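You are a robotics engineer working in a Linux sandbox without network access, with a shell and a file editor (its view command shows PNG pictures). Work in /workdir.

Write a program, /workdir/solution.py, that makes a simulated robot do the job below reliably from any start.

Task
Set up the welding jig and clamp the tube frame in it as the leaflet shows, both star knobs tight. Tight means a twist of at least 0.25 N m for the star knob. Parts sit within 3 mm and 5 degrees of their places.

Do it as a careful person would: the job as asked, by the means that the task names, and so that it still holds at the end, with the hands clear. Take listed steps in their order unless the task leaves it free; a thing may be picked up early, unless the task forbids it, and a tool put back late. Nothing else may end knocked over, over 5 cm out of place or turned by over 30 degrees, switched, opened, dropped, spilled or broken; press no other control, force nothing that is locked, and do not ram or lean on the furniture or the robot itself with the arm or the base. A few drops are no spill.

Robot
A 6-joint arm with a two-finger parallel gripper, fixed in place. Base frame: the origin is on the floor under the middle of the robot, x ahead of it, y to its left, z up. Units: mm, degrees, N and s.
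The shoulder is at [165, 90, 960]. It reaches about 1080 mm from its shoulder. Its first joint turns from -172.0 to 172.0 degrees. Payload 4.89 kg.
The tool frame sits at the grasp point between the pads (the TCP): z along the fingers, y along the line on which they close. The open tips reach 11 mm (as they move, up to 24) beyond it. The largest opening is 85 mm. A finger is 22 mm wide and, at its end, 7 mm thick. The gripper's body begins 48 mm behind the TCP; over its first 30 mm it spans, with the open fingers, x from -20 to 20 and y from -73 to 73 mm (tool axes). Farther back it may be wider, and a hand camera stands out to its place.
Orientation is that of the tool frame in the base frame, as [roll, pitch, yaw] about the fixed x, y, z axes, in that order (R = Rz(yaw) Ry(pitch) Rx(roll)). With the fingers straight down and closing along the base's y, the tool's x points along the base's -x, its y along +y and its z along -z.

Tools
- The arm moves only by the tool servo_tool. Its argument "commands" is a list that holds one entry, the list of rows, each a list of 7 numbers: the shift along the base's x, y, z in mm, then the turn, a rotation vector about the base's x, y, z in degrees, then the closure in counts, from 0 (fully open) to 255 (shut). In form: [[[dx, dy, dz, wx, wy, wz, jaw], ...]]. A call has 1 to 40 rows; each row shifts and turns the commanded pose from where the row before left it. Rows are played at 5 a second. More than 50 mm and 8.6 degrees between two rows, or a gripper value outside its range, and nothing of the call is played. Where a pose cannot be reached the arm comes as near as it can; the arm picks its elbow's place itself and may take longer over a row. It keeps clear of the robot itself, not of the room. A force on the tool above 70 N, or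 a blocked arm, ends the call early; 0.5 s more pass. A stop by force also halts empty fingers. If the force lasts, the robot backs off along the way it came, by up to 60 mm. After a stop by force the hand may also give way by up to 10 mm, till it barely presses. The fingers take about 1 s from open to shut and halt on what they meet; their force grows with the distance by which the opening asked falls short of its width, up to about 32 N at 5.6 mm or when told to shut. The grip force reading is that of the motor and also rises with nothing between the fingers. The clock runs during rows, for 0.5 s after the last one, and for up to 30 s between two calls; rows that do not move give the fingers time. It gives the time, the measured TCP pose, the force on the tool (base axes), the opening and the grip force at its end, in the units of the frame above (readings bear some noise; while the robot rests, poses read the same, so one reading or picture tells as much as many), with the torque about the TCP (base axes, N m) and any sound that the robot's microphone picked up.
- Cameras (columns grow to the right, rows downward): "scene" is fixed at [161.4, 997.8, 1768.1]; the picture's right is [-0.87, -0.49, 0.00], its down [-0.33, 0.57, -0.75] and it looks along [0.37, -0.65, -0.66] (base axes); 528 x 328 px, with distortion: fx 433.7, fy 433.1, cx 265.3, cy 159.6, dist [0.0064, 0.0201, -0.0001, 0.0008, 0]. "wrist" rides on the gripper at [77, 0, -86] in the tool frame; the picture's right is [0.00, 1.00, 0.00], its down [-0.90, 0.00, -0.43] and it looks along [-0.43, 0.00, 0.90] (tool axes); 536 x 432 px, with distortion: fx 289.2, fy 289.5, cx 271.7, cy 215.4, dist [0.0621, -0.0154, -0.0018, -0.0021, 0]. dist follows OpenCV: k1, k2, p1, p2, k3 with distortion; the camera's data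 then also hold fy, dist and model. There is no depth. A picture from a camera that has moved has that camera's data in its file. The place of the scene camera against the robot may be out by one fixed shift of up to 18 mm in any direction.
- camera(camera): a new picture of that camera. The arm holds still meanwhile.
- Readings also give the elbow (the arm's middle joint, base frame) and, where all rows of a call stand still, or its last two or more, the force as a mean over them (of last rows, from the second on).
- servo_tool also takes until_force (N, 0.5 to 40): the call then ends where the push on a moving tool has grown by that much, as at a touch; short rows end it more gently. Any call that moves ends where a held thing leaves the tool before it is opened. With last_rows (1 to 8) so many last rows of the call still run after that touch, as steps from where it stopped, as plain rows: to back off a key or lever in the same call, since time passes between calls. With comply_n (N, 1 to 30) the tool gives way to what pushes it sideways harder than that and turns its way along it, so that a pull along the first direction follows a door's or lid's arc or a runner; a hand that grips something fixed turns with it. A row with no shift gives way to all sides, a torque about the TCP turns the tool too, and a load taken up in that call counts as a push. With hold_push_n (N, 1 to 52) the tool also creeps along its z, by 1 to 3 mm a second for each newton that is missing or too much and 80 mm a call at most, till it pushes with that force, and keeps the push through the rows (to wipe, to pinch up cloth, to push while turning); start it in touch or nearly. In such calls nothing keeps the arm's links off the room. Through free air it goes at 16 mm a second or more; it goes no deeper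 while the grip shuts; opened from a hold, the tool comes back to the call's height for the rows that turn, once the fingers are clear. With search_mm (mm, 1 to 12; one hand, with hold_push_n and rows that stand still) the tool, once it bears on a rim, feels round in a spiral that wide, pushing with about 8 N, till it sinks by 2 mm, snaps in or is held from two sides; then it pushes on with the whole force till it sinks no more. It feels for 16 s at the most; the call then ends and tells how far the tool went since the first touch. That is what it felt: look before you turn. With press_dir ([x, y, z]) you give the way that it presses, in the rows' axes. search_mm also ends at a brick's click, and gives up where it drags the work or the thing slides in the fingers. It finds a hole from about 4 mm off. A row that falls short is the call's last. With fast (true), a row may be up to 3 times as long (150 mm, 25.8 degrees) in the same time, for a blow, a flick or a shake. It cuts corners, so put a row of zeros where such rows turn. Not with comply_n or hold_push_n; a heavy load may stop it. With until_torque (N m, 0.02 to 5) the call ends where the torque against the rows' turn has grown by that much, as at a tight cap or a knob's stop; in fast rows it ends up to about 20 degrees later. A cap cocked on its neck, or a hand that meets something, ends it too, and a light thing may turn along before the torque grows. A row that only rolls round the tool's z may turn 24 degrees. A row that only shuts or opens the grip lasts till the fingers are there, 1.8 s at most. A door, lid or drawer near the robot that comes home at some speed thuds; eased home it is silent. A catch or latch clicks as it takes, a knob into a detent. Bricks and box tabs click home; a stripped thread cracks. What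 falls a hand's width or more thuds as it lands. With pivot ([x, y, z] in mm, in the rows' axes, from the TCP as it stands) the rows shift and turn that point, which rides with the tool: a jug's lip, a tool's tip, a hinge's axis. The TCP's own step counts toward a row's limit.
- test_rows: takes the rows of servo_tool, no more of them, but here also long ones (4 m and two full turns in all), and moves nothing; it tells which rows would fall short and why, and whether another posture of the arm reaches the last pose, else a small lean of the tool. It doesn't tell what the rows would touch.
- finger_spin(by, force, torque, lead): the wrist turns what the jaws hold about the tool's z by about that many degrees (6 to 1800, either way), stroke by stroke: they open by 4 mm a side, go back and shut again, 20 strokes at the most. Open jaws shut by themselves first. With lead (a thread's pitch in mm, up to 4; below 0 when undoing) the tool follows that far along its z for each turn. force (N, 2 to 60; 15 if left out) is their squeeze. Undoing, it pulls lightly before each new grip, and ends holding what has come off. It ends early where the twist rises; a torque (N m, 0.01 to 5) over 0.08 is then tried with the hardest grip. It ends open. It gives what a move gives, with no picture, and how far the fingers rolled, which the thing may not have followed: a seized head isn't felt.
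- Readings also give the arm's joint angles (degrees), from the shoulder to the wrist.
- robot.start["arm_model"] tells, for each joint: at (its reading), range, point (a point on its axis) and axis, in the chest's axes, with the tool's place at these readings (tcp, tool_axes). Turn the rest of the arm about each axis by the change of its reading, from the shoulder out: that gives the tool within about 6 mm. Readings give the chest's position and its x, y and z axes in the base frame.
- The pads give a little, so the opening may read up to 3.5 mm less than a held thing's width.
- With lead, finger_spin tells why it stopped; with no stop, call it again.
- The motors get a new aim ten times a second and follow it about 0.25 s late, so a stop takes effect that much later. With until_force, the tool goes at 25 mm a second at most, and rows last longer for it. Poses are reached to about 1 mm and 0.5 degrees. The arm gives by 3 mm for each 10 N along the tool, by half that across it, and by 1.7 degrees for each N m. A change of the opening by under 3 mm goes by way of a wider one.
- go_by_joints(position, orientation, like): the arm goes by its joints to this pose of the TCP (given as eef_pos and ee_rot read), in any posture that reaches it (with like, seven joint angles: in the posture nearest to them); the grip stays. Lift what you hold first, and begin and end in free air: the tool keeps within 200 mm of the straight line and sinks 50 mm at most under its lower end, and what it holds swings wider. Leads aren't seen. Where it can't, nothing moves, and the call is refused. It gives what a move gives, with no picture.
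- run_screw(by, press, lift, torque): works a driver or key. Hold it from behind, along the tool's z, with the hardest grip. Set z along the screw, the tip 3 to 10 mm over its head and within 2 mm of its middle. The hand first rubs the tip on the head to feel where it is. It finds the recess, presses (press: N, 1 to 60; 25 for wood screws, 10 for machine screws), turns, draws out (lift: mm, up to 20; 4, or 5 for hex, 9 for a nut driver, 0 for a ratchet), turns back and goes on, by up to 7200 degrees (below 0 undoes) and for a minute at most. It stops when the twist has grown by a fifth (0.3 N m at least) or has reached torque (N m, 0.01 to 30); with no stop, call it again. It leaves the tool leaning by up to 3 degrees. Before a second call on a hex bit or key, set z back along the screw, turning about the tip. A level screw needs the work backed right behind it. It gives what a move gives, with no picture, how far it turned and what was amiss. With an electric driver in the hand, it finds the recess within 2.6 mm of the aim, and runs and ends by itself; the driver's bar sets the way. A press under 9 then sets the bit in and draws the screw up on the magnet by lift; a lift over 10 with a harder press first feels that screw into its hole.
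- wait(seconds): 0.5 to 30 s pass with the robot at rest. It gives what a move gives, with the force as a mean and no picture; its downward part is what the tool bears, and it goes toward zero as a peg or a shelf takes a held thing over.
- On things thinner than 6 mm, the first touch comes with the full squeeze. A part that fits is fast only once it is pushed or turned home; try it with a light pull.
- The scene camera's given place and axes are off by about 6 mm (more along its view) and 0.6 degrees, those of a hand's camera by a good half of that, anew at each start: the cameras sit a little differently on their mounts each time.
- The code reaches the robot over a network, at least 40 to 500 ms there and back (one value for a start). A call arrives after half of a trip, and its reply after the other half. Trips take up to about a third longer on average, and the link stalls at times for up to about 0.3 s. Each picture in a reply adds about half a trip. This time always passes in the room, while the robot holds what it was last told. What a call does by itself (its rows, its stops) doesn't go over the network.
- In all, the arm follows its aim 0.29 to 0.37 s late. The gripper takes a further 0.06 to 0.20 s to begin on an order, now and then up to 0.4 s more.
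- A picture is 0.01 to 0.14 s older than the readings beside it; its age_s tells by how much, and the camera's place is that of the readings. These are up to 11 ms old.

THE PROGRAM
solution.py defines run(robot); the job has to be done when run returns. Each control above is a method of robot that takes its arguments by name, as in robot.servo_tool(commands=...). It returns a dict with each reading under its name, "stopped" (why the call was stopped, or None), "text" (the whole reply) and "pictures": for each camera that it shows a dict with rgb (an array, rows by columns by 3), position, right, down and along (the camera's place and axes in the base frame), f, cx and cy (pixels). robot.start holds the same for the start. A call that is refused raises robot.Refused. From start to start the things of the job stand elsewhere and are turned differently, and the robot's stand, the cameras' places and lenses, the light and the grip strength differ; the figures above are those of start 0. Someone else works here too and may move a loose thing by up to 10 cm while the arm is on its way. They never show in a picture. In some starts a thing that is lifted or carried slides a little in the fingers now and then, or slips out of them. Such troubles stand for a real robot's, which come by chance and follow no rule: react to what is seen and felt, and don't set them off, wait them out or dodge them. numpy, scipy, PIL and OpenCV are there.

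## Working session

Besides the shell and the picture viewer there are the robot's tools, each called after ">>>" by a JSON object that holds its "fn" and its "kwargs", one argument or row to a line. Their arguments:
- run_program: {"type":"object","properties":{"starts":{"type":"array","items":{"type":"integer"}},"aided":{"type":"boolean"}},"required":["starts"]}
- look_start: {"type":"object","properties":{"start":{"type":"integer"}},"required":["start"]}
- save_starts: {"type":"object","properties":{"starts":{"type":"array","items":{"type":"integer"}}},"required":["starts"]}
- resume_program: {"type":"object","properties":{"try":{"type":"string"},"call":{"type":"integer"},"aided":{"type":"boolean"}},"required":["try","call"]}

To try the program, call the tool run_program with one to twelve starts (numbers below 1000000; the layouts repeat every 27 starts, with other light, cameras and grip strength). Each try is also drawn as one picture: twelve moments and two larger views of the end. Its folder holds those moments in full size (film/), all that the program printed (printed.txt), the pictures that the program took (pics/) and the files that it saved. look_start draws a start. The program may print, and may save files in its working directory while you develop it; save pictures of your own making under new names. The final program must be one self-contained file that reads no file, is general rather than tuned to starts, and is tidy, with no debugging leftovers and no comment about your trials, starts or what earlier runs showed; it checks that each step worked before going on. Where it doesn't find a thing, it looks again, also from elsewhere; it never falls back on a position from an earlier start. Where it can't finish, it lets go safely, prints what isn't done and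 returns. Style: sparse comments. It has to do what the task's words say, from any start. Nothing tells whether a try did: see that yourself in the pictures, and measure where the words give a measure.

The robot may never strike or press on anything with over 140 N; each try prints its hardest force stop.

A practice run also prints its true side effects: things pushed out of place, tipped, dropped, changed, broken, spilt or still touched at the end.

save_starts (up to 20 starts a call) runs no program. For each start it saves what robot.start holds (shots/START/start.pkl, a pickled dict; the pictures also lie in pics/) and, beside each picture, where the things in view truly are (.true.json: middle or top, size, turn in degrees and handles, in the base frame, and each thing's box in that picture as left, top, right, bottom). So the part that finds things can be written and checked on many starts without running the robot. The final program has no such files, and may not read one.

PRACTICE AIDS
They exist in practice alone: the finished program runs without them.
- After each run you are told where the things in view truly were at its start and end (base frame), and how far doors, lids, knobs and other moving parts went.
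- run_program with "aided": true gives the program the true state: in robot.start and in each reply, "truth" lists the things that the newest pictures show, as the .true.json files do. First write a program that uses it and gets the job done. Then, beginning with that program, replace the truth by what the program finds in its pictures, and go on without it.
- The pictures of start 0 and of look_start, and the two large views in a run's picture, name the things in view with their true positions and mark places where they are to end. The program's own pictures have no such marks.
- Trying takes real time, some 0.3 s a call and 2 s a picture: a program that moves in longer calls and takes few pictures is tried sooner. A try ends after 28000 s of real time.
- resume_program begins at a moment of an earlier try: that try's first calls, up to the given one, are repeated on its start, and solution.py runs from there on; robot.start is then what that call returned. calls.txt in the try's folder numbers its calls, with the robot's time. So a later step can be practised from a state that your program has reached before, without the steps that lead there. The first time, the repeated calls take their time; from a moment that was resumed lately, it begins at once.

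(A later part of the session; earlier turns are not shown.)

>>> {"fn": "run_program", "kwargs": {
  "starts": [100,101,102,103,104,105,106,107,108,109,110,111]
}}

```text
start 100: the program ran to its end; ended at 1768 s after 697 calls; force stops 0; side effects: none; picture: runs/019_start100/film.png
truly, at the start (base frame, mm): stop pin middle [836.0, -365.0, 766.0], turned 164.0 degrees; stop pin middle [538.0, 90.0, 766.0], turned 21.0 degrees; stop pin middle [810.0, -236.0, 766.0], turned -123.0 degrees; stop pin middle [745.0, -277.0, 766.0], turned -173.0 degrees; stop pin middle [897.0, -282.0, 766.0], turned 63.0 degrees; stop pin middle [780.0, -350.0, 766.0], turned -51.0 degrees; long frame tube middle [814.0, 216.0, 752.0], turned -6.0 degrees; short frame tube middle [709.0, 392.0, 752.0], turned -167.0 degrees; locating pin middle [503.0, -281.0, 773.0], turned -165.0 degrees; hinge barrel middle [878.0, -208.0, 751.0], turned -78.0 degrees; bridge clamp middle [692.0, -297.0, 746.0], turned 179.0 degrees; thick washer middle [778.0, -443.0, 745.0], turned 147.0 degrees; long frame tube middle [731.0, 308.0, 752.0], turned -1.0 degrees; short frame tube middle [966.0, 372.0, 752.0], turned 98.0 degrees; locating pin middle [599.0, -503.0, 773.0], turned -115.0 degrees; hinge barrel middle [520.0, -337.0, 751.0], turned 97.0 degrees
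truly, at the end (base frame, mm): stop pin middle [600.0, -100.0, 776.0], turned 164.0 degrees; stop pin middle [800.0, 100.0, 776.0], turned 22.0 degrees; stop pin middle [800.0, -100.0, 776.0], turned -111.0 degrees; stop pin middle [750.0, 150.0, 776.0], turned -146.0 degrees; stop pin middle [600.0, 100.0, 776.0], turned 94.0 degrees; stop pin middle [650.0, -151.0, 776.0], turned -52.0 degrees; long frame tube middle [625.0, 0.0, 784.0], turned 90.0 degrees; short frame tube middle [700.0, 125.0, 784.0], turned 0.0 degrees; locating pin middle [700.0, 99.0, 783.0], turned -32.0 degrees; hinge barrel middle [701.0, 99.0, 786.0], turned 42.0 degrees; bridge clamp middle [700.0, 49.0, 803.0], turned -90.0 degrees; thick washer middle [700.0, 50.0, 814.0], turned -168.0 degrees; long frame tube middle [775.0, 0.0, 784.0], turned -90.0 degrees; short frame tube middle [699.0, -125.0, 784.0], turned 180.0 degrees; locating pin middle [700.0, -100.0, 783.0], turned -146.0 degrees; hinge barrel middle [699.0, -100.0, 786.0], turned 37.0 degrees
The frame is clamped in the jig and both knobs are tight.
calls 697 cpu 316

start 101: the program ran to its end; ended at 1261 s after 526 calls; force stops 0; side effects: none; picture: runs/019_start101/film.png
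truly, at the start (base frame, mm): stop pin middle [631.0, -450.0, 766.0], turned -178.0 degrees; stop pin middle [788.0, -482.0, 766.0], turned 166.0 degrees; stop pin middle [742.0, -190.0, 770.0], turned -111.0 degrees; stop pin middle [807.0, -232.0, 766.0], turned 119.0 degrees; stop pin middle [710.0, -456.0, 766.0], turned 38.0 degrees; stop pin middle [972.0, -183.0, 766.0], turned 123.0 degrees; long frame tube middle [820.0, 223.0, 752.0], turned -3.0 degrees; short frame tube middle [775.0, 402.0, 752.0], turned 155.0 degrees; locating pin middle [572.0, -482.0, 773.0], turned -144.0 degrees; hinge barrel middle [590.0, -96.0, 751.0], turned -75.0 degrees; bridge clamp middle [742.0, -312.0, 746.0], turned 3.0 degrees; thick washer middle [567.0, -372.0, 745.0], turned -135.0 degrees; long frame tube middle [751.0, 296.0, 752.0], turned 4.0 degrees; short frame tube middle [729.0, 535.0, 752.0], turned 2.0 degrees; locating pin middle [787.0, -301.0, 773.0], turned -95.0 degrees; hinge barrel middle [774.0, -553.0, 751.0], turned -60.0 degrees
truly, at the end (base frame, mm): stop pin middle [700.0, -151.0, 776.0], turned -148.0 degrees; stop pin middle [800.0, 150.0, 776.0], turned -147.0 degrees; stop pin middle [650.0, -100.0, 776.0], turned -172.0 degrees; stop pin middle [850.0, 100.0, 776.0], turned 148.0 degrees; stop pin middle [850.0, -100.0, 776.0], turned 68.0 degrees; stop pin middle [650.0, 100.0, 776.0], turned 124.0 degrees; long frame tube middle [674.0, 1.0, 784.0], turned 90.0 degrees; short frame tube middle [750.0, -125.0, 784.0], turned 180.0 degrees; locating pin middle [750.0, -100.0, 783.0], turned -174.0 degrees; hinge barrel middle [750.0, 100.0, 786.0], turned 45.0 degrees; bridge clamp middle [750.0, 49.0, 803.0], turned 90.0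 degrees; thick washer middle [750.0, 49.0, 814.0], turned -120.0 degrees; long frame tube middle [825.0, 0.0, 784.0], turned -90.0 degrees; short frame tube middle [751.0, 125.0, 784.0], turned 0.0 degrees; locating pin middle [750.0, 100.0, 783.0], turned 24.0 degrees; hinge barrel middle [749.0, -100.0, 786.0], turned -105.0 degrees
The frame is clamped in the jig and both knobs are tight.
calls 526 cpu 153

start 102: the program ran to its end; ended at 1674 s after 671 calls; force stops 0; side effects: none; picture: runs/019_start102/film.png
truly, at the start (base frame, mm): stop pin middle [445.0, -568.0, 766.0], turned -115.0 degrees; stop pin middle [150.0, -504.0, 766.0], turned 121.0 degrees; stop pin middle [267.0, -662.0, 766.0], turned 64.0 degrees; stop pin middle [196.0, -409.0, 766.0], turned 80.0 degrees; stop pin middle [506.0, -127.0, 766.0], turned -141.0 degrees; stop pin middle [398.0, -210.0, 766.0], turned -59.0 degrees; long frame tube middle [741.0, -54.0, 752.0], turned -42.0 degrees; short frame tube middle [807.0, 57.0, 752.0], turned 135.0 degrees; locating pin middle [512.0, -476.0, 773.0], turned -5.0 degrees; hinge barrel middle [532.0, -564.0, 751.0], turned -110.0 degrees; bridge clamp middle [360.0, -456.0, 746.0], turned -48.0 degrees; thick washer middle [473.0, -521.0, 745.0], turned 4.0 degrees; long frame tube middle [857.0, -78.0, 752.0], turned 136.0 degrees; short frame tube middle [918.0, 135.0, 752.0], turned -130.0 degrees; locating pin middle [361.0, -582.0, 773.0], turned -62.0 degrees; hinge barrel middle [475.0, -449.0, 751.0], turned 128.0 degrees
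truly, at the end (base frame, mm): stop pin middle [601.0, -389.0, 776.0], turned -100.0 degrees; stop pin middle [743.0, -177.0, 776.0], turned -176.0 degrees; stop pin middle [600.0, -106.0, 776.0], turned 124.0 degrees; stop pin middle [459.0, -318.0, 776.0], turned 64.0 degrees; stop pin middle [459.0, -247.0, 776.0], turned 168.0 degrees; stop pin middle [743.0, -247.0, 776.0], turned -43.0 degrees; long frame tube middle [548.0, -194.0, 784.0], turned 45.0 degrees; short frame tube middle [690.0, -159.0, 784.0], turned -45.0 degrees; locating pin middle [671.0, -177.0, 783.0], turned 100.0 degrees; hinge barrel middle [671.0, -176.0, 786.0], turned -4.0 degrees; bridge clamp middle [566.0, -283.0, 803.0], turned 45.0 degrees; thick washer middle [565.0, -283.0, 814.0], turned 19.0 degrees; long frame tube middle [654.0, -301.0, 784.0], turned -135.0 degrees; short frame tube middle [512.0, -336.0, 784.0], turned 135.0 degrees; locating pin middle [530.0, -318.0, 783.0], turned -122.0 degrees; hinge barrel middle [530.0, -318.0, 786.0], turned 127.0 degrees
The frame is clamped in the jig and both knobs are tight.
calls 671 cpu 235

start 103: the program ran to its end; ended at 33 s after 21 calls; force stops 0; side effects: none; picture: runs/019_start103/film.png
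truly, at the start (base frame, mm): stop pin middle [733.0, 203.0, 766.0], turned -15.0 degrees; stop pin middle [665.0, -2.0, 752.0], turned -138.0 degrees; stop pin middle [812.0, 130.0, 766.0], turned 74.0 degrees; stop pin middle [779.0, 21.0, 766.0], turned -152.0 degrees; stop pin middle [566.0, 531.0, 766.0], turned 86.0 degrees; stop pin middle [337.0, 202.0, 766.0], turned 176.0 degrees; long frame tube middle [242.0, 569.0, 752.0], turned 34.0 degrees; short frame tube middle [78.0, 610.0, 752.0], turned 30.0 degrees; locating pin middle [539.0, -21.0, 773.0], turned -75.0 degrees; hinge barrel middle [432.0, 166.0, 751.0], turned -107.0 degrees; bridge clamp middle [663.0, 183.0, 746.0], turned 57.0 degrees; thick washer middle [632.0, 363.0, 745.0], turned 165.0 degrees; long frame tube middle [162.0, 601.0, 752.0], turned 44.0 degrees; short frame tube middle [-30.0, 716.0, 752.0], turned 22.0 degrees; locating pin middle [723.0, -12.0, 773.0], turned -30.0 degrees; hinge barrel middle [690.0, 23.0, 751.0], turned -44.0 degrees
truly, at the end (base frame, mm): stop pin middle [733.0, 203.0, 766.0], turned -15.0 degrees; stop pin middle [812.0, 130.0, 766.0], turned 74.0 degrees; stop pin middle [566.0, 531.0, 766.0], turned 86.0 degrees; stop pin middle [337.0, 202.0, 766.0], turned 176.0 degrees; long frame tube middle [242.0, 569.0, 752.0], turned 34.0 degrees; short frame tube middle [78.0, 610.0, 752.0], turned 30.0 degrees; hinge barrel middle [432.0, 166.0, 751.0], turned -107.0 degrees; bridge clamp middle [663.0, 183.0, 746.0], turned 57.0 degrees; thick washer middle [632.0, 363.0, 745.0], turned 165.0 degrees; long frame tube middle [162.0, 601.0, 752.0], turned 44.0 degrees; short frame tube middle [-30.0, 716.0, 752.0], turned 22.0 degrees;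 bridge clamp middle [878.0, 313.0, 746.0], turned -22.0 degrees; star knob middle [289.0, 813.0, 753.0], turned -99.0 degrees; star knob middle [198.0, 732.0, 753.0], turned -60.0 degrees
Not done: the arm stopped on its way: fell short; still to be mounted: stop pin, long tube, short tube, locating pin, hinge barrel, bridge clamp, washer, star knob
calls 21 cpu 3

start 104: the program ran to its end; ended at 2653 s after 879 calls; force stops 0; side effects: jig locator on the floor; picture: runs/019_start104/film.png
truly, at the start (base frame, mm): stop pin middle [598.0, -155.0, 766.0], turned 39.0 degrees; stop pin middle [998.0, -362.0, 766.0], turned -168.0 degrees; stop pin middle [901.0, -513.0, 766.0], turned -163.0 degrees; stop pin middle [643.0, -540.0, 766.0], turned -110.0 degrees; stop pin middle [846.0, -289.0, 766.0], turned -16.0 degrees; stop pin middle [916.0, -239.0, 766.0], turned -143.0 degrees; long frame tube middle [706.0, 189.0, 752.0], turned -2.0 degrees; short frame tube middle [695.0, 394.0, 752.0], turned 169.0 degrees; locating pin middle [941.0, -293.0, 773.0], turned 74.0 degrees; hinge barrel middle [743.0, -420.0, 751.0], turned -135.0 degrees; bridge clamp middle [840.0, -556.0, 746.0], turned 179.0 degrees; thick washer middle [773.0, -285.0, 745.0], turned -107.0 degrees; long frame tube middle [713.0, 286.0, 752.0], turned -6.0 degrees; short frame tube middle [731.0, 508.0, 752.0], turned -5.0 degrees; locating pin middle [593.0, -218.0, 773.0], turned 46.0 degrees; hinge barrel middle [938.0, -169.0, 751.0], turned -161.0 degrees
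truly, at the end (base frame, mm): stop pin middle [800.0, 100.0, 776.0], turned 56.0 degrees; stop pin middle [650.0, -150.0, 776.0], turned -153.0 degrees; stop pin middle [650.0, 50.0, 776.0], turned -120.0 degrees; stop pin middle [700.0, -200.0, 776.0], turned -94.0 degrees; stop pin middle [850.0, -150.0, 776.0], turned -2.0 degrees; stop pin middle [850.0, 50.0, 776.0], turned -117.0 degrees; long frame tube middle [825.0, -50.0, 784.0], turned -90.0 degrees; short frame tube middle [750.0, -176.0, 784.0], turned 180.0 degrees; locating pin middle [750.0, 50.0, 783.0], turned -166.0 degrees; hinge barrel middle [743.0, -420.0, 751.0], turned -135.0 degrees; bridge clamp middle [840.0, -556.0, 746.0], turned 179.0 degrees; thick washer middle [773.0, -285.0, 745.0], turned -107.0 degrees; long frame tube middle [675.0, -50.0, 784.0], turned 90.0 degrees; short frame tube middle [750.0, 74.0, 784.0], turned 0.0 degrees; locating pin middle [535.0, 32.0, 10.0], turned 135.0 degrees; hinge barrel middle [938.0, -169.0, 751.0], turned -161.0 degrees
Not done: no locating pin is to be seen; still to be mounted: locating pin, hinge barrel, hinge barrel, bridge clamp, bridge clamp, washer, washer, star knob, star knob
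calls 879 cpu 2160

start 105: the program ran to its end; ended at 1545 s after 639 calls; force stops 0; side effects: none; picture: runs/019_start105/film.png
truly, at the start (base frame, mm): stop pin middle [689.0, -138.0, 766.0], turned 12.0 degrees; stop pin middle [600.0, -61.0, 766.0], turned -98.0 degrees; stop pin middle [566.0, -254.0, 766.0], turned -4.0 degrees; stop pin middle [942.0, -290.0, 766.0], turned -62.0 degrees; stop pin middle [576.0, -123.0, 766.0], turned -47.0 degrees; stop pin middle [861.0, -446.0, 766.0], turned 20.0 degrees; long frame tube middle [708.0, 292.0, 752.0], turned -2.0 degrees; short frame tube middle [658.0, 436.0, 752.0], turned -174.0 degrees; locating pin middle [711.0, -407.0, 773.0], turned -131.0 degrees; hinge barrel middle [841.0, -193.0, 751.0], turned 100.0 degrees; bridge clamp middle [744.0, -260.0, 746.0], turned 1.0 degrees; thick washer middle [664.0, -490.0, 745.0], turned -18.0 degrees; long frame tube middle [741.0, 359.0, 752.0], turned -2.0 degrees; short frame tube middle [776.0, 575.0, 752.0], turned -88.0 degrees; locating pin middle [886.0, -172.0, 773.0], turned -136.0 degrees; hinge barrel middle [874.0, -349.0, 751.0], turned 18.0 degrees
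truly, at the end (base frame, mm): stop pin middle [700.0, -100.0, 776.0], turned 87.0 degrees; stop pin middle [850.0, -50.0, 776.0], turned -113.0 degrees; stop pin middle [800.0, 200.0, 776.0], turned 31.0 degrees; stop pin middle [650.0, -50.0, 776.0], turned -101.0 degrees; stop pin middle [850.0, 150.0, 776.0], turned -17.0 degrees; stop pin middle [650.0, 150.0, 776.0], turned 58.0 degrees; long frame tube middle [674.0, 51.0, 784.0], turned 90.0 degrees; short frame tube middle [750.0, 175.0, 784.0], turned 0.0 degrees; locating pin middle [750.0, -50.0, 783.0], turned -175.0 degrees; hinge barrel middle [749.0, 150.0, 786.0], turned -139.0 degrees; bridge clamp middle [751.0, 1.0, 803.0], turned 89.0 degrees; thick washer middle [750.0, 1.0, 814.0], turned 13.0 degrees; long frame tube middle [825.0, 50.0, 784.0], turned -90.0 degrees; short frame tube middle [750.0, -76.0, 784.0], turned 180.0 degrees; locating pin middle [750.0, 150.0, 783.0], turned -32.0 degrees; hinge barrel middle [750.0, -50.0, 786.0], turned -42.0 degrees
The frame is clamped in the jig and both knobs are tight.
calls 639 cpu 206

start 106: the program ran to its end; ended at 1647 s after 594 calls; force stops 0; side effects: none; picture: runs/019_start106/film.png
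truly, at the start (base frame, mm): stop pin middle [958.0, -470.0, 766.0], turned -171.0 degrees; stop pin middle [577.0, -63.0, 766.0], turned 122.0 degrees; stop pin middle [602.0, -209.0, 766.0], turned 133.0 degrees; stop pin middle [881.0, -383.0, 766.0], turned 163.0 degrees; stop pin middle [566.0, -363.0, 766.0], turned 157.0 degrees; stop pin middle [881.0, -323.0, 766.0], turned -113.0 degrees; long frame tube middle [852.0, 201.0, 752.0], turned -177.0 degrees; short frame tube middle [679.0, 358.0, 752.0], turned 178.0 degrees; locating pin middle [618.0, -577.0, 773.0], turned -107.0 degrees; hinge barrel middle [680.0, -566.0, 751.0], turned -161.0 degrees; bridge clamp middle [729.0, -348.0, 746.0], turned 3.0 degrees; thick washer middle [814.0, -500.0, 745.0], turned -72.0 degrees; long frame tube middle [750.0, 250.0, 752.0], turned 1.0 degrees; short frame tube middle [858.0, 426.0, 752.0], turned 81.0 degrees; locating pin middle [579.0, -411.0, 773.0], turned 46.0 degrees; hinge barrel middle [659.0, -237.0, 751.0], turned -5.0 degrees
truly, at the end (base frame, mm): stop pin middle [650.0, -150.0, 776.0], turned -97.0 degrees; stop pin middle [850.0, 50.0, 776.0], turned 137.0 degrees; stop pin middle [800.0, 100.0, 776.0], turned 133.0 degrees; stop pin middle [650.0, 50.0, 776.0], turned 178.0 degrees; stop pin middle [700.0, -200.0, 776.0], turned 157.0 degrees; stop pin middle [850.0, -150.0, 776.0], turned -98.0 degrees; long frame tube middle [675.0, -49.0, 784.0], turned 90.0 degrees; short frame tube middle [750.0, -175.0, 784.0], turned 180.0 degrees; locating pin middle [750.0, -150.0, 783.0], turned -135.0 degrees; hinge barrel middle [750.0, -150.0, 786.0], turned 153.0 degrees; bridge clamp middle [750.0, -100.0, 803.0], turned 90.0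 degrees; thick washer middle [750.0, -100.0, 814.0], turned -43.0 degrees; long frame tube middle [825.0, -50.0, 784.0], turned -90.0 degrees; short frame tube middle [750.0, 75.0, 784.0], turned 0.0 degrees; locating pin middle [750.0, 50.0, 783.0], turned -178.0 degrees; hinge barrel middle [749.0, 50.0, 786.0], turned -6.0 degrees
The frame is clamped in the jig and both knobs are tight.
calls 594 cpu 202

start 107: the program ran to its end; ended at 1444 s after 572 calls; force stops 0; side effects: none; picture: runs/019_start107/film.png
truly, at the start (base frame, mm): stop pin middle [691.0, -57.0, 766.0], turned 23.0 degrees; stop pin middle [390.0, 26.0, 766.0], turned -39.0 degrees; stop pin middle [788.0, -229.0, 766.0], turned -97.0 degrees; stop pin middle [711.0, 15.0, 766.0], turned 146.0 degrees; stop pin middle [547.0, -330.0, 766.0], turned 30.0 degrees; stop pin middle [384.0, -90.0, 766.0], turned -95.0 degrees; long frame tube middle [591.0, 340.0, 752.0], turned -6.0 degrees; short frame tube middle [401.0, 390.0, 752.0], turned -86.0 degrees; locating pin middle [833.0, -265.0, 773.0], turned -100.0 degrees; hinge barrel middle [557.0, -109.0, 751.0], turned -156.0 degrees; bridge clamp middle [603.0, -396.0, 746.0], turned 95.0 degrees; thick washer middle [760.0, -170.0, 745.0], turned -170.0 degrees; long frame tube middle [718.0, 486.0, 752.0], turned 15.0 degrees; short frame tube middle [612.0, 600.0, 752.0], turned 25.0 degrees; locating pin middle [684.0, -229.0, 773.0], turned -16.0 degrees; hinge barrel middle [724.0, 82.0, 751.0], turned 162.0 degrees
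truly, at the end (base frame, mm): stop pin middle [500.0, -50.0, 776.0], turned -7.0 degrees; stop pin middle [450.0, 200.0, 776.0], turned -27.0 degrees; stop pin middle [650.0, 0.0, 776.0], turned -82.0 degrees; stop pin middle [650.0, 200.0, 776.0], turned 161.0 degrees; stop pin middle [600.0, 250.0, 776.0], turned 90.0 degrees; stop pin middle [450.0, 0.0, 776.0], turned -50.0 degrees; long frame tube middle [625.0, 100.0, 784.0], turned -90.0 degrees; short frame tube middle [550.0, -26.0, 784.0], turned 180.0 degrees; locating pin middle [550.0, 0.0, 783.0], turned -160.0 degrees; hinge barrel middle [550.0, -1.0, 786.0], turned 24.0 degrees; bridge clamp middle [550.0, 50.0, 803.0], turned 90.0 degrees; thick washer middle [550.0, 49.0, 814.0], turned -156.0 degrees; long frame tube middle [475.0, 100.0, 784.0], turned 90.0 degrees; short frame tube middle [549.0, 225.0, 784.0], turned 0.0 degrees; locating pin middle [550.0, 200.0, 783.0], turned 104.0 degrees; hinge barrel middle [550.0, 200.0, 786.0], turned -108.0 degrees
The frame is clamped in the jig and both knobs are tight.
calls 572 cpu 161

start 108: the program ran to its end; ended at 1430 s after 518 calls; force stops 0; side effects: none; picture: runs/019_start108/film.png
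truly, at the start (base frame, mm): stop pin middle [918.0, -245.0, 766.0], turned -56.0 degrees; stop pin middle [576.0, -258.0, 766.0], turned 142.0 degrees; stop pin middle [595.0, -517.0, 766.0], turned -72.0 degrees; stop pin middle [926.0, -174.0, 766.0], turned 36.0 degrees; stop pin middle [878.0, -415.0, 766.0], turned 169.0 degrees; stop pin middle [573.0, -445.0, 766.0], turned -100.0 degrees; long frame tube middle [738.0, 236.0, 752.0], turned -3.0 degrees; short frame tube middle [736.0, 364.0, 752.0], turned 178.0 degrees; locating pin middle [593.0, -140.0, 773.0], turned 41.0 degrees; hinge barrel middle [825.0, -397.0, 751.0], turned 34.0 degrees; bridge clamp middle [732.0, -299.0, 746.0], turned 3.0 degrees; thick washer middle [843.0, -474.0, 745.0], turned 114.0 degrees; long frame tube middle [709.0, 299.0, 752.0], turned 0.0 degrees; short frame tube middle [777.0, 523.0, 752.0], turned 119.0 degrees; locating pin middle [942.0, -352.0, 773.0], turned 96.0 degrees; hinge barrel middle [752.0, -469.0, 751.0], turned -152.0 degrees
truly, at the end (base frame, mm): stop pin middle [850.0, -100.0, 776.0], turned -41.0 degrees; stop pin middle [800.0, 150.0, 776.0], turned 142.0 degrees; stop pin middle [650.0, 100.0, 776.0], turned -12.0 degrees; stop pin middle [850.0, 100.0, 776.0], turned 56.0 degrees; stop pin middle [650.0, -100.0, 776.0], turned -176.0 degrees; stop pin middle [700.0, -150.0, 776.0], turned -84.0 degrees; long frame tube middle [674.0, 1.0, 784.0], turned 90.0 degrees; short frame tube middle [749.0, -125.0, 784.0], turned 180.0 degrees; locating pin middle [750.0, 100.0, 783.0], turned 161.0 degrees; hinge barrel middle [750.0, -100.0, 786.0], turned -41.0 degrees; bridge clamp middle [749.0, 51.0, 803.0], turned 90.0 degrees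; thick washer middle [751.0, 50.0, 814.0], turned 159.0 degrees; long frame tube middle [825.0, 0.0, 784.0], turned -90.0 degrees; short frame tube middle [750.0, 125.0, 784.0], turned 0.0 degrees; locating pin middle [750.0, -100.0, 783.0], turned 37.0 degrees; hinge barrel middle [750.0, 101.0, 786.0], turned -17.0 degrees
The frame is clamped in the jig and both knobs are tight.
calls 518 cpu 163

start 109: the program ran to its end; ended at 1458 s after 600 calls; force stops 0; side effects: none; picture: runs/019_start109/film.png
truly, at the start (base frame, mm): stop pin middle [389.0, -389.0, 766.0], turned -140.0 degrees; stop pin middle [835.0, -446.0, 766.0], turned -25.0 degrees; stop pin middle [711.0, -591.0, 766.0], turned 150.0 degrees; stop pin middle [544.0, -552.0, 766.0], turned -51.0 degrees; stop pin middle [855.0, -396.0, 766.0], turned 31.0 degrees; stop pin middle [393.0, -285.0, 766.0], turned -71.0 degrees; long frame tube middle [554.0, 24.0, 752.0], turned -3.0 degrees; short frame tube middle [484.0, 176.0, 752.0], turned 179.0 degrees; locating pin middle [707.0, -295.0, 773.0], turned -134.0 degrees; hinge barrel middle [390.0, -336.0, 751.0], turned 118.0 degrees; bridge clamp middle [769.0, -667.0, 746.0], turned -175.0 degrees; thick washer middle [367.0, -485.0, 745.0], turned -32.0 degrees; long frame tube middle [612.0, 89.0, 752.0], turned -6.0 degrees; short frame tube middle [532.0, 335.0, 752.0], turned -131.0 degrees; locating pin middle [585.0, -672.0, 773.0], turned 105.0 degrees; hinge barrel middle [755.0, -98.0, 751.0], turned 22.0 degrees
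truly, at the end (base frame, mm): stop pin middle [600.0, -50.0, 776.0], turned -95.0 degrees; stop pin middle [450.0, -300.0, 776.0], turned -40.0 degrees; stop pin middle [450.0, -100.0, 776.0], turned 165.0 degrees; stop pin middle [650.0, -300.0, 776.0], turned -35.0 degrees; stop pin middle [650.0, -100.0, 776.0], turned 45.0 degrees; stop pin middle [500.0, -350.0, 776.0], turned -86.0 degrees; long frame tube middle [475.0, -200.0, 784.0], turned 90.0 degrees; short frame tube middle [549.0, -75.0, 784.0], turned 0.0 degrees; locating pin middle [550.0, -100.0, 783.0], turned 169.0 degrees; hinge barrel middle [549.0, -300.0, 786.0], turned 58.0 degrees; bridge clamp middle [550.0, -249.0, 803.0], turned -90.0 degrees; thick washer middle [550.0, -150.0, 814.0], turned -45.0 degrees; long frame tube middle [625.0, -200.0, 784.0], turned -90.0 degrees; short frame tube middle [550.0, -326.0, 784.0], turned 180.0 degrees; locating pin middle [550.0, -300.0, 783.0], turned 78.0 degrees; hinge barrel middle [551.0, -101.0, 786.0], turned -54.0 degrees
The frame is clamped in the jig and both knobs are tight.
calls 600 cpu 175

start 110: the program ran to its end; ended at 1655 s after 621 calls; force stops 0; side effects: none; picture: runs/019_start110/film.png
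truly, at the start (base frame, mm): stop pin middle [585.0, 101.0, 766.0], turned -41.0 degrees; stop pin middle [566.0, -253.0, 766.0], turned 37.0 degrees; stop pin middle [694.0, -432.0, 766.0], turned 149.0 degrees; stop pin middle [1002.0, -266.0, 766.0], turned -162.0 degrees; stop pin middle [875.0, -207.0, 766.0], turned 176.0 degrees; stop pin middle [585.0, -164.0, 766.0], turned 175.0 degrees; long frame tube middle [776.0, 237.0, 752.0], turned 3.0 degrees; short frame tube middle [662.0, 496.0, 752.0], turned 172.0 degrees; locating pin middle [605.0, -458.0, 773.0], turned 102.0 degrees; hinge barrel middle [906.0, -118.0, 751.0], turned 88.0 degrees; bridge clamp middle [759.0, -256.0, 746.0], turned 38.0 degrees; thick washer middle [915.0, -271.0, 745.0], turned 11.0 degrees; long frame tube middle [762.0, 317.0, 752.0], turned -3.0 degrees; short frame tube middle [705.0, 403.0, 752.0], turned 25.0 degrees; locating pin middle [796.0, -364.0, 773.0], turned -88.0 degrees; hinge barrel middle [753.0, -385.0, 751.0], turned 20.0 degrees
truly, at the end (base frame, mm): stop pin middle [850.0, 100.0, 776.0], turned -40.0 degrees; stop pin middle [700.0, -151.0, 776.0], turned 31.0 degrees; stop pin middle [650.0, 100.0, 776.0], turned -150.0 degrees; stop pin middle [650.0, -100.0, 776.0], turned -147.0 degrees; stop pin middle [850.0, -100.0, 776.0], turned -162.0 degrees; stop pin middle [800.0, 150.0, 776.0], turned -152.0 degrees; long frame tube middle [825.0, 1.0, 784.0], turned -90.0 degrees; short frame tube middle [750.0, -125.0, 784.0], turned -180.0 degrees; locating pin middle [750.0, -100.0, 783.0], turned 56.0 degrees; hinge barrel middle [749.0, 99.0, 786.0], turned 13.0 degrees; bridge clamp middle [751.0, 50.0, 803.0], turned 90.0 degrees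; thick washer middle [750.0, -50.0, 814.0], turned 25.0 degrees; long frame tube middle [675.0, 0.0, 784.0], turned 90.0 degrees; short frame tube middle [750.0, 125.0, 784.0], turned 0.0 degrees; locating pin middle [750.0, 99.0, 783.0], turned 33.0 degrees; hinge barrel middle [750.0, -100.0, 786.0], turned -25.0 degrees
The frame is clamped in the jig and both knobs are tight.
calls 621 cpu 292

start 111: the program ran to its end; ended at 1294 s after 526 calls; force stops 0; side effects: none; picture: runs/019_start111/film.png
truly, at the start (base frame, mm): stop pin middle [578.0, -461.0, 766.0], turned -143.0 degrees; stop pin middle [580.0, -262.0, 766.0], turned 141.0 degrees; stop pin middle [623.0, -621.0, 766.0], turned 117.0 degrees; stop pin middle [673.0, -358.0, 766.0], turned -11.0 degrees; stop pin middle [559.0, -318.0, 766.0], turned 156.0 degrees; stop pin middle [573.0, -638.0, 766.0], turned 138.0 degrees; long frame tube middle [798.0, 99.0, 752.0], turned 0.0 degrees; short frame tube middle [783.0, 229.0, 752.0], turned 175.0 degrees; locating pin middle [893.0, -594.0, 773.0], turned -86.0 degrees; hinge barrel middle [969.0, -416.0, 751.0], turned 42.0 degrees; bridge clamp middle [721.0, -447.0, 746.0], turned 2.0 degrees; thick washer middle [903.0, -417.0, 745.0], turned -68.0 degrees; long frame tube middle [759.0, 153.0, 752.0], turned 3.0 degrees; short frame tube middle [688.0, 307.0, 752.0], turned 172.0 degrees; locating pin middle [763.0, -581.0, 773.0], turned -127.0 degrees; hinge barrel middle [891.0, -294.0, 751.0], turned -93.0 degrees
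truly, at the end (base frame, mm): stop pin middle [800.0, 0.0, 776.0], turned -158.0 degrees; stop pin middle [850.0, -50.0, 776.0], turned 170.0 degrees; stop pin middle [700.0, -300.0, 776.0], turned 146.0 degrees; stop pin middle [650.0, -250.0, 776.0], turned 7.0 degrees; stop pin middle [850.0, -250.0, 776.0], turned 171.0 degrees; stop pin middle [650.0, -50.0, 776.0], turned -175.0 degrees; long frame tube middle [826.0, -151.0, 784.0], turned -90.0 degrees; short frame tube middle [750.0, -275.0, 784.0], turned -180.0 degrees; locating pin middle [750.0, -250.0, 783.0], turned -146.0 degrees; hinge barrel middle [749.0, -250.0, 786.0], turned -33.0 degrees; bridge clamp middle [749.0, -200.0, 803.0], turned 90.0 degrees; thick washer middle [750.0, -199.0, 814.0], turned -37.0 degrees; long frame tube middle [675.0, -149.0, 784.0], turned 90.0 degrees; short frame tube middle [750.0, -25.0, 784.0], turned 0.0 degrees; locating pin middle [750.0, -50.0, 783.0], turned -171.0 degrees; hinge barrel middle [750.0, -50.0, 786.0], turned 177.0 degrees
The frame is clamped in the jig and both knobs are tight.
calls 526 cpu 168
```

```bash
cd /workdir && python summ.py 019 2>&1 | cut -c1-260 | head -90; echo; cat runs/019_start103/log.txt | cut -c1-260
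```

```text
019_start100 found 19 44+locating pin@[503,-280,773]q0.78 60sto-2 100sto-2 119sto-2 160sto-2 n 213!row 10: held thin 215recount 220+long tube@[810,204,752]ax[0.04,1,0]q0.95 226+long tube@[810,204,752]ax[0.04,1,0]q0.95 228shift long tube 250+long tube@[579,320,

019_start101 found 20 44+locating pin@[758,-181,773]q1.00 151sto16>-6 n n n n 297!locating pin is no longer where it was 311loc-2 418bri30>-0 END [0.7, 0.3, 0.9, 0.4, 0.0, 0.0] 

019_start102 found 20 66!row 20: held thin 68recount 70+stop pin@[682,-184,784]ax[0.91,0.41,0]q0.66 76+stop pin@[682,-184,784]ax[0.91,0.42,0]q0.80 76shift stop pin 99+stop pin@[324,-735,766]q1.00 166sto-2 206sto20>1 n n n n 374loc-2 404!row 9: held thing 406re

019_start103  

019_start104 found 20 46!row 8: held thing 48recount 51+stop pin@[916,-241,766]q1.00 57+stop pin@[915,-240,766]q1.00 71sto-2 87sto20>-0 134sto-2 152sto18>-2 n 229+long tube@[757,255,752]q0.99 229!fingers missed long tube n n n 330!row 11: held thin 332recount 

019_start105 found 20 147!row 10: held thin 152+stop pin@[931,-333,752]ax[-0.19,-0.98,0]q0.98 158+stop pin@[931,-333,752]ax[-0.17,-0.98,0]q0.99 158shift stop pin 176+stop pin@[782,-475,752]ax[-0.86,-0.51,0]q1.00 176shift stop pin 201+stop pin@[779,-470,766]q1.

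019_start106 found 20 83sto-2 99sto-2 132!row 15: held thin 136+stop pin@[883,-463,752]ax[-0.52,-0.85,0]q0.94 142+stop pin@[883,-463,752]ax[-0.53,-0.85,0]q1.00 142shift stop pin 164+stop pin@[901,-312,752]ax[-0,-0.87,0]q1.00 164shift stop pin 188+stop pin@[898

019_start107 found 20 55sto-2 142sto-2 n n n n n n 330loc18>-2 354loc-2 n n n n n n n n END [0.1, 0.9, 2.2, 0.3, 0.3, 0.2] 

019_start108 found 20 47sto4>4 58sto5>4 65sto-4 114sto-2 150sto-2 n n n n 292loc-2 312loc-2 372bri14>-0 465shift star knob 486+star knob@[719,280,753]q1.00 END [0.3, 0.7, 0.3, 0.4, 0.9, 0.6] 

019_start109 found 20 61sto3>3 84sto17>-2 187+long tube@[563,103,752]q0.96 187!fingers missed long tube n n n n 352loc18>-1 420hin20>-1 457nudge bridge clamp 486bri14>-0 n END [0.3, 1.3, 1.7, 0.8, 0.7, 0.5] 

019_start110 found 20 67!row 8: held thing 69recount 71+stop pin@[874,-207,766]q1.00 77+stop pin@[873,-207,766]q1.00 104sto-2 n 208+long tube@[852,324,753]q0.69 208!fingers missed long tube n n n 328loc-2 407bri14>-0 423!row 18: held thin 425recount 437+bridge

019_start111 found 20 76sto-2 133sto18>-2 n n n n 390bri14>-0 END [1.0, 0.2, 0.7, 0.3, 1.2, 0.3] 


1 servo n3 d[31.3, -103.1, 58.3] j0  -> t2 [660.0, -1.0, 1152.4] [179.9, 0.0, -180.0] F[0.0, -0.5, -0.8] M[0.0, -0.01, 0.01] o85.4 
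2 cam
3 servo n10 d[-140.4, 386.2, -0.2] j0  -> t5 [521.3, 386.9, 1150.8] [-179.8, -0.2, -140.1] F[0.4, 0.4, -0.2] M[-0.06, -0.01, -0.01] o85.4 
4 cam
5 servo n4 d[-92.5, 42.9, -98.8] j0  -> t6 [425.5, 429.0, 1052.4] [180.0, -7.4, -135.0] F[-0.2, -0.7, 0.3] M[0.01, 0.01, 0.0] o85.4 
6 cam
7 servo n19 d[71.8, -107.5, -151.8] j0  -> t11 [499.0, 319.8, 901.5] [179.8, -5.5, 80.0] F[0.5, -0.3, 0.0] M[0.0, -0.03, 0.0] o85.4 
8 cam
9 servo n10 d[-86.5, 16.1, 5.1] j0  -> t14 [415.0, 335.5, 906.0] [-179.8, 29.8, 150.4] F[1.2, 0.0, 0.4] M[-0.01, -0.01, 0.02] o85.4 
10 wait n0 d[0.0, 0.0, 0.0] j0 seconds=1.0 -> t16 [415.2, 335.5, 906.1] [-179.9, 29.8, 150.2] F[0.2, -1.2, -1.0] M[-0.02, -0.03, -0.01] o85.4 
11 cam
12 servo n11 d[-47.2, 27.0, -28.4] j0  -> t19 [365.5, 363.6, 877.2] [180.0, -10.6, -139.9] F[-0.1, 0.2, 0.1] M[0.04, -0.03, -0.02] o85.4 
13 cam
14 servo n11 d[-41.5, 46.3, 28.8] j0  -> t22 [325.8, 410.1, 905.9] [179.9, 29.4, -69.9] F[0.1, -0.2, 0.7] M[-0.04, 0.0, 0.03] o85.4 
15 cam
16 servo n11 d[-7.9, 95.9, -5.3] j0  -> t25 [316.2, 504.5, 900.5] [180.0, -5.5, 0.0] F[0.6, 0.5, -0.8] M[-0.02, -0.05, 0.0] o85.4 
17 cam
18 servo n20 d[-28.3, -191.7, 93.4] j0  -> t29 [291.1, 330.2, 985.5] [-171.4, 30.8, -124.0] F[-0.4, 0.2, 0.5] M[0.0, 0.0, 0.01] o85.4 
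19 wait n0 d[0.0, 0.0, 0.0] j0 seconds=1.0 -> t31 [291.0, 330.3, 985.4] [-171.3, 30.8, -124.0] F[0.3, 1.1, -0.5] M[-0.04, 0.03, 0.0] o85.4 
20 servo n2 d[-2.6, -16.9, 8.6] j0  -> t32 [291.0, 330.3, 985.4] [-171.3, 30.8, -124.0] F[-0.5, 0.5, -1.0] M[0.0, -0.01, -0.01] o85.4 
21 wait n0 d[0.0, 0.0, 0.0] j0 seconds=1.0 -> t33 [291.0, 330.3, 985.4] [-171.3, 30.8, -124.0] F[-0.3, -0.1, 0.1] M[-0.02, -0.02, 0.04] o85.4 
```

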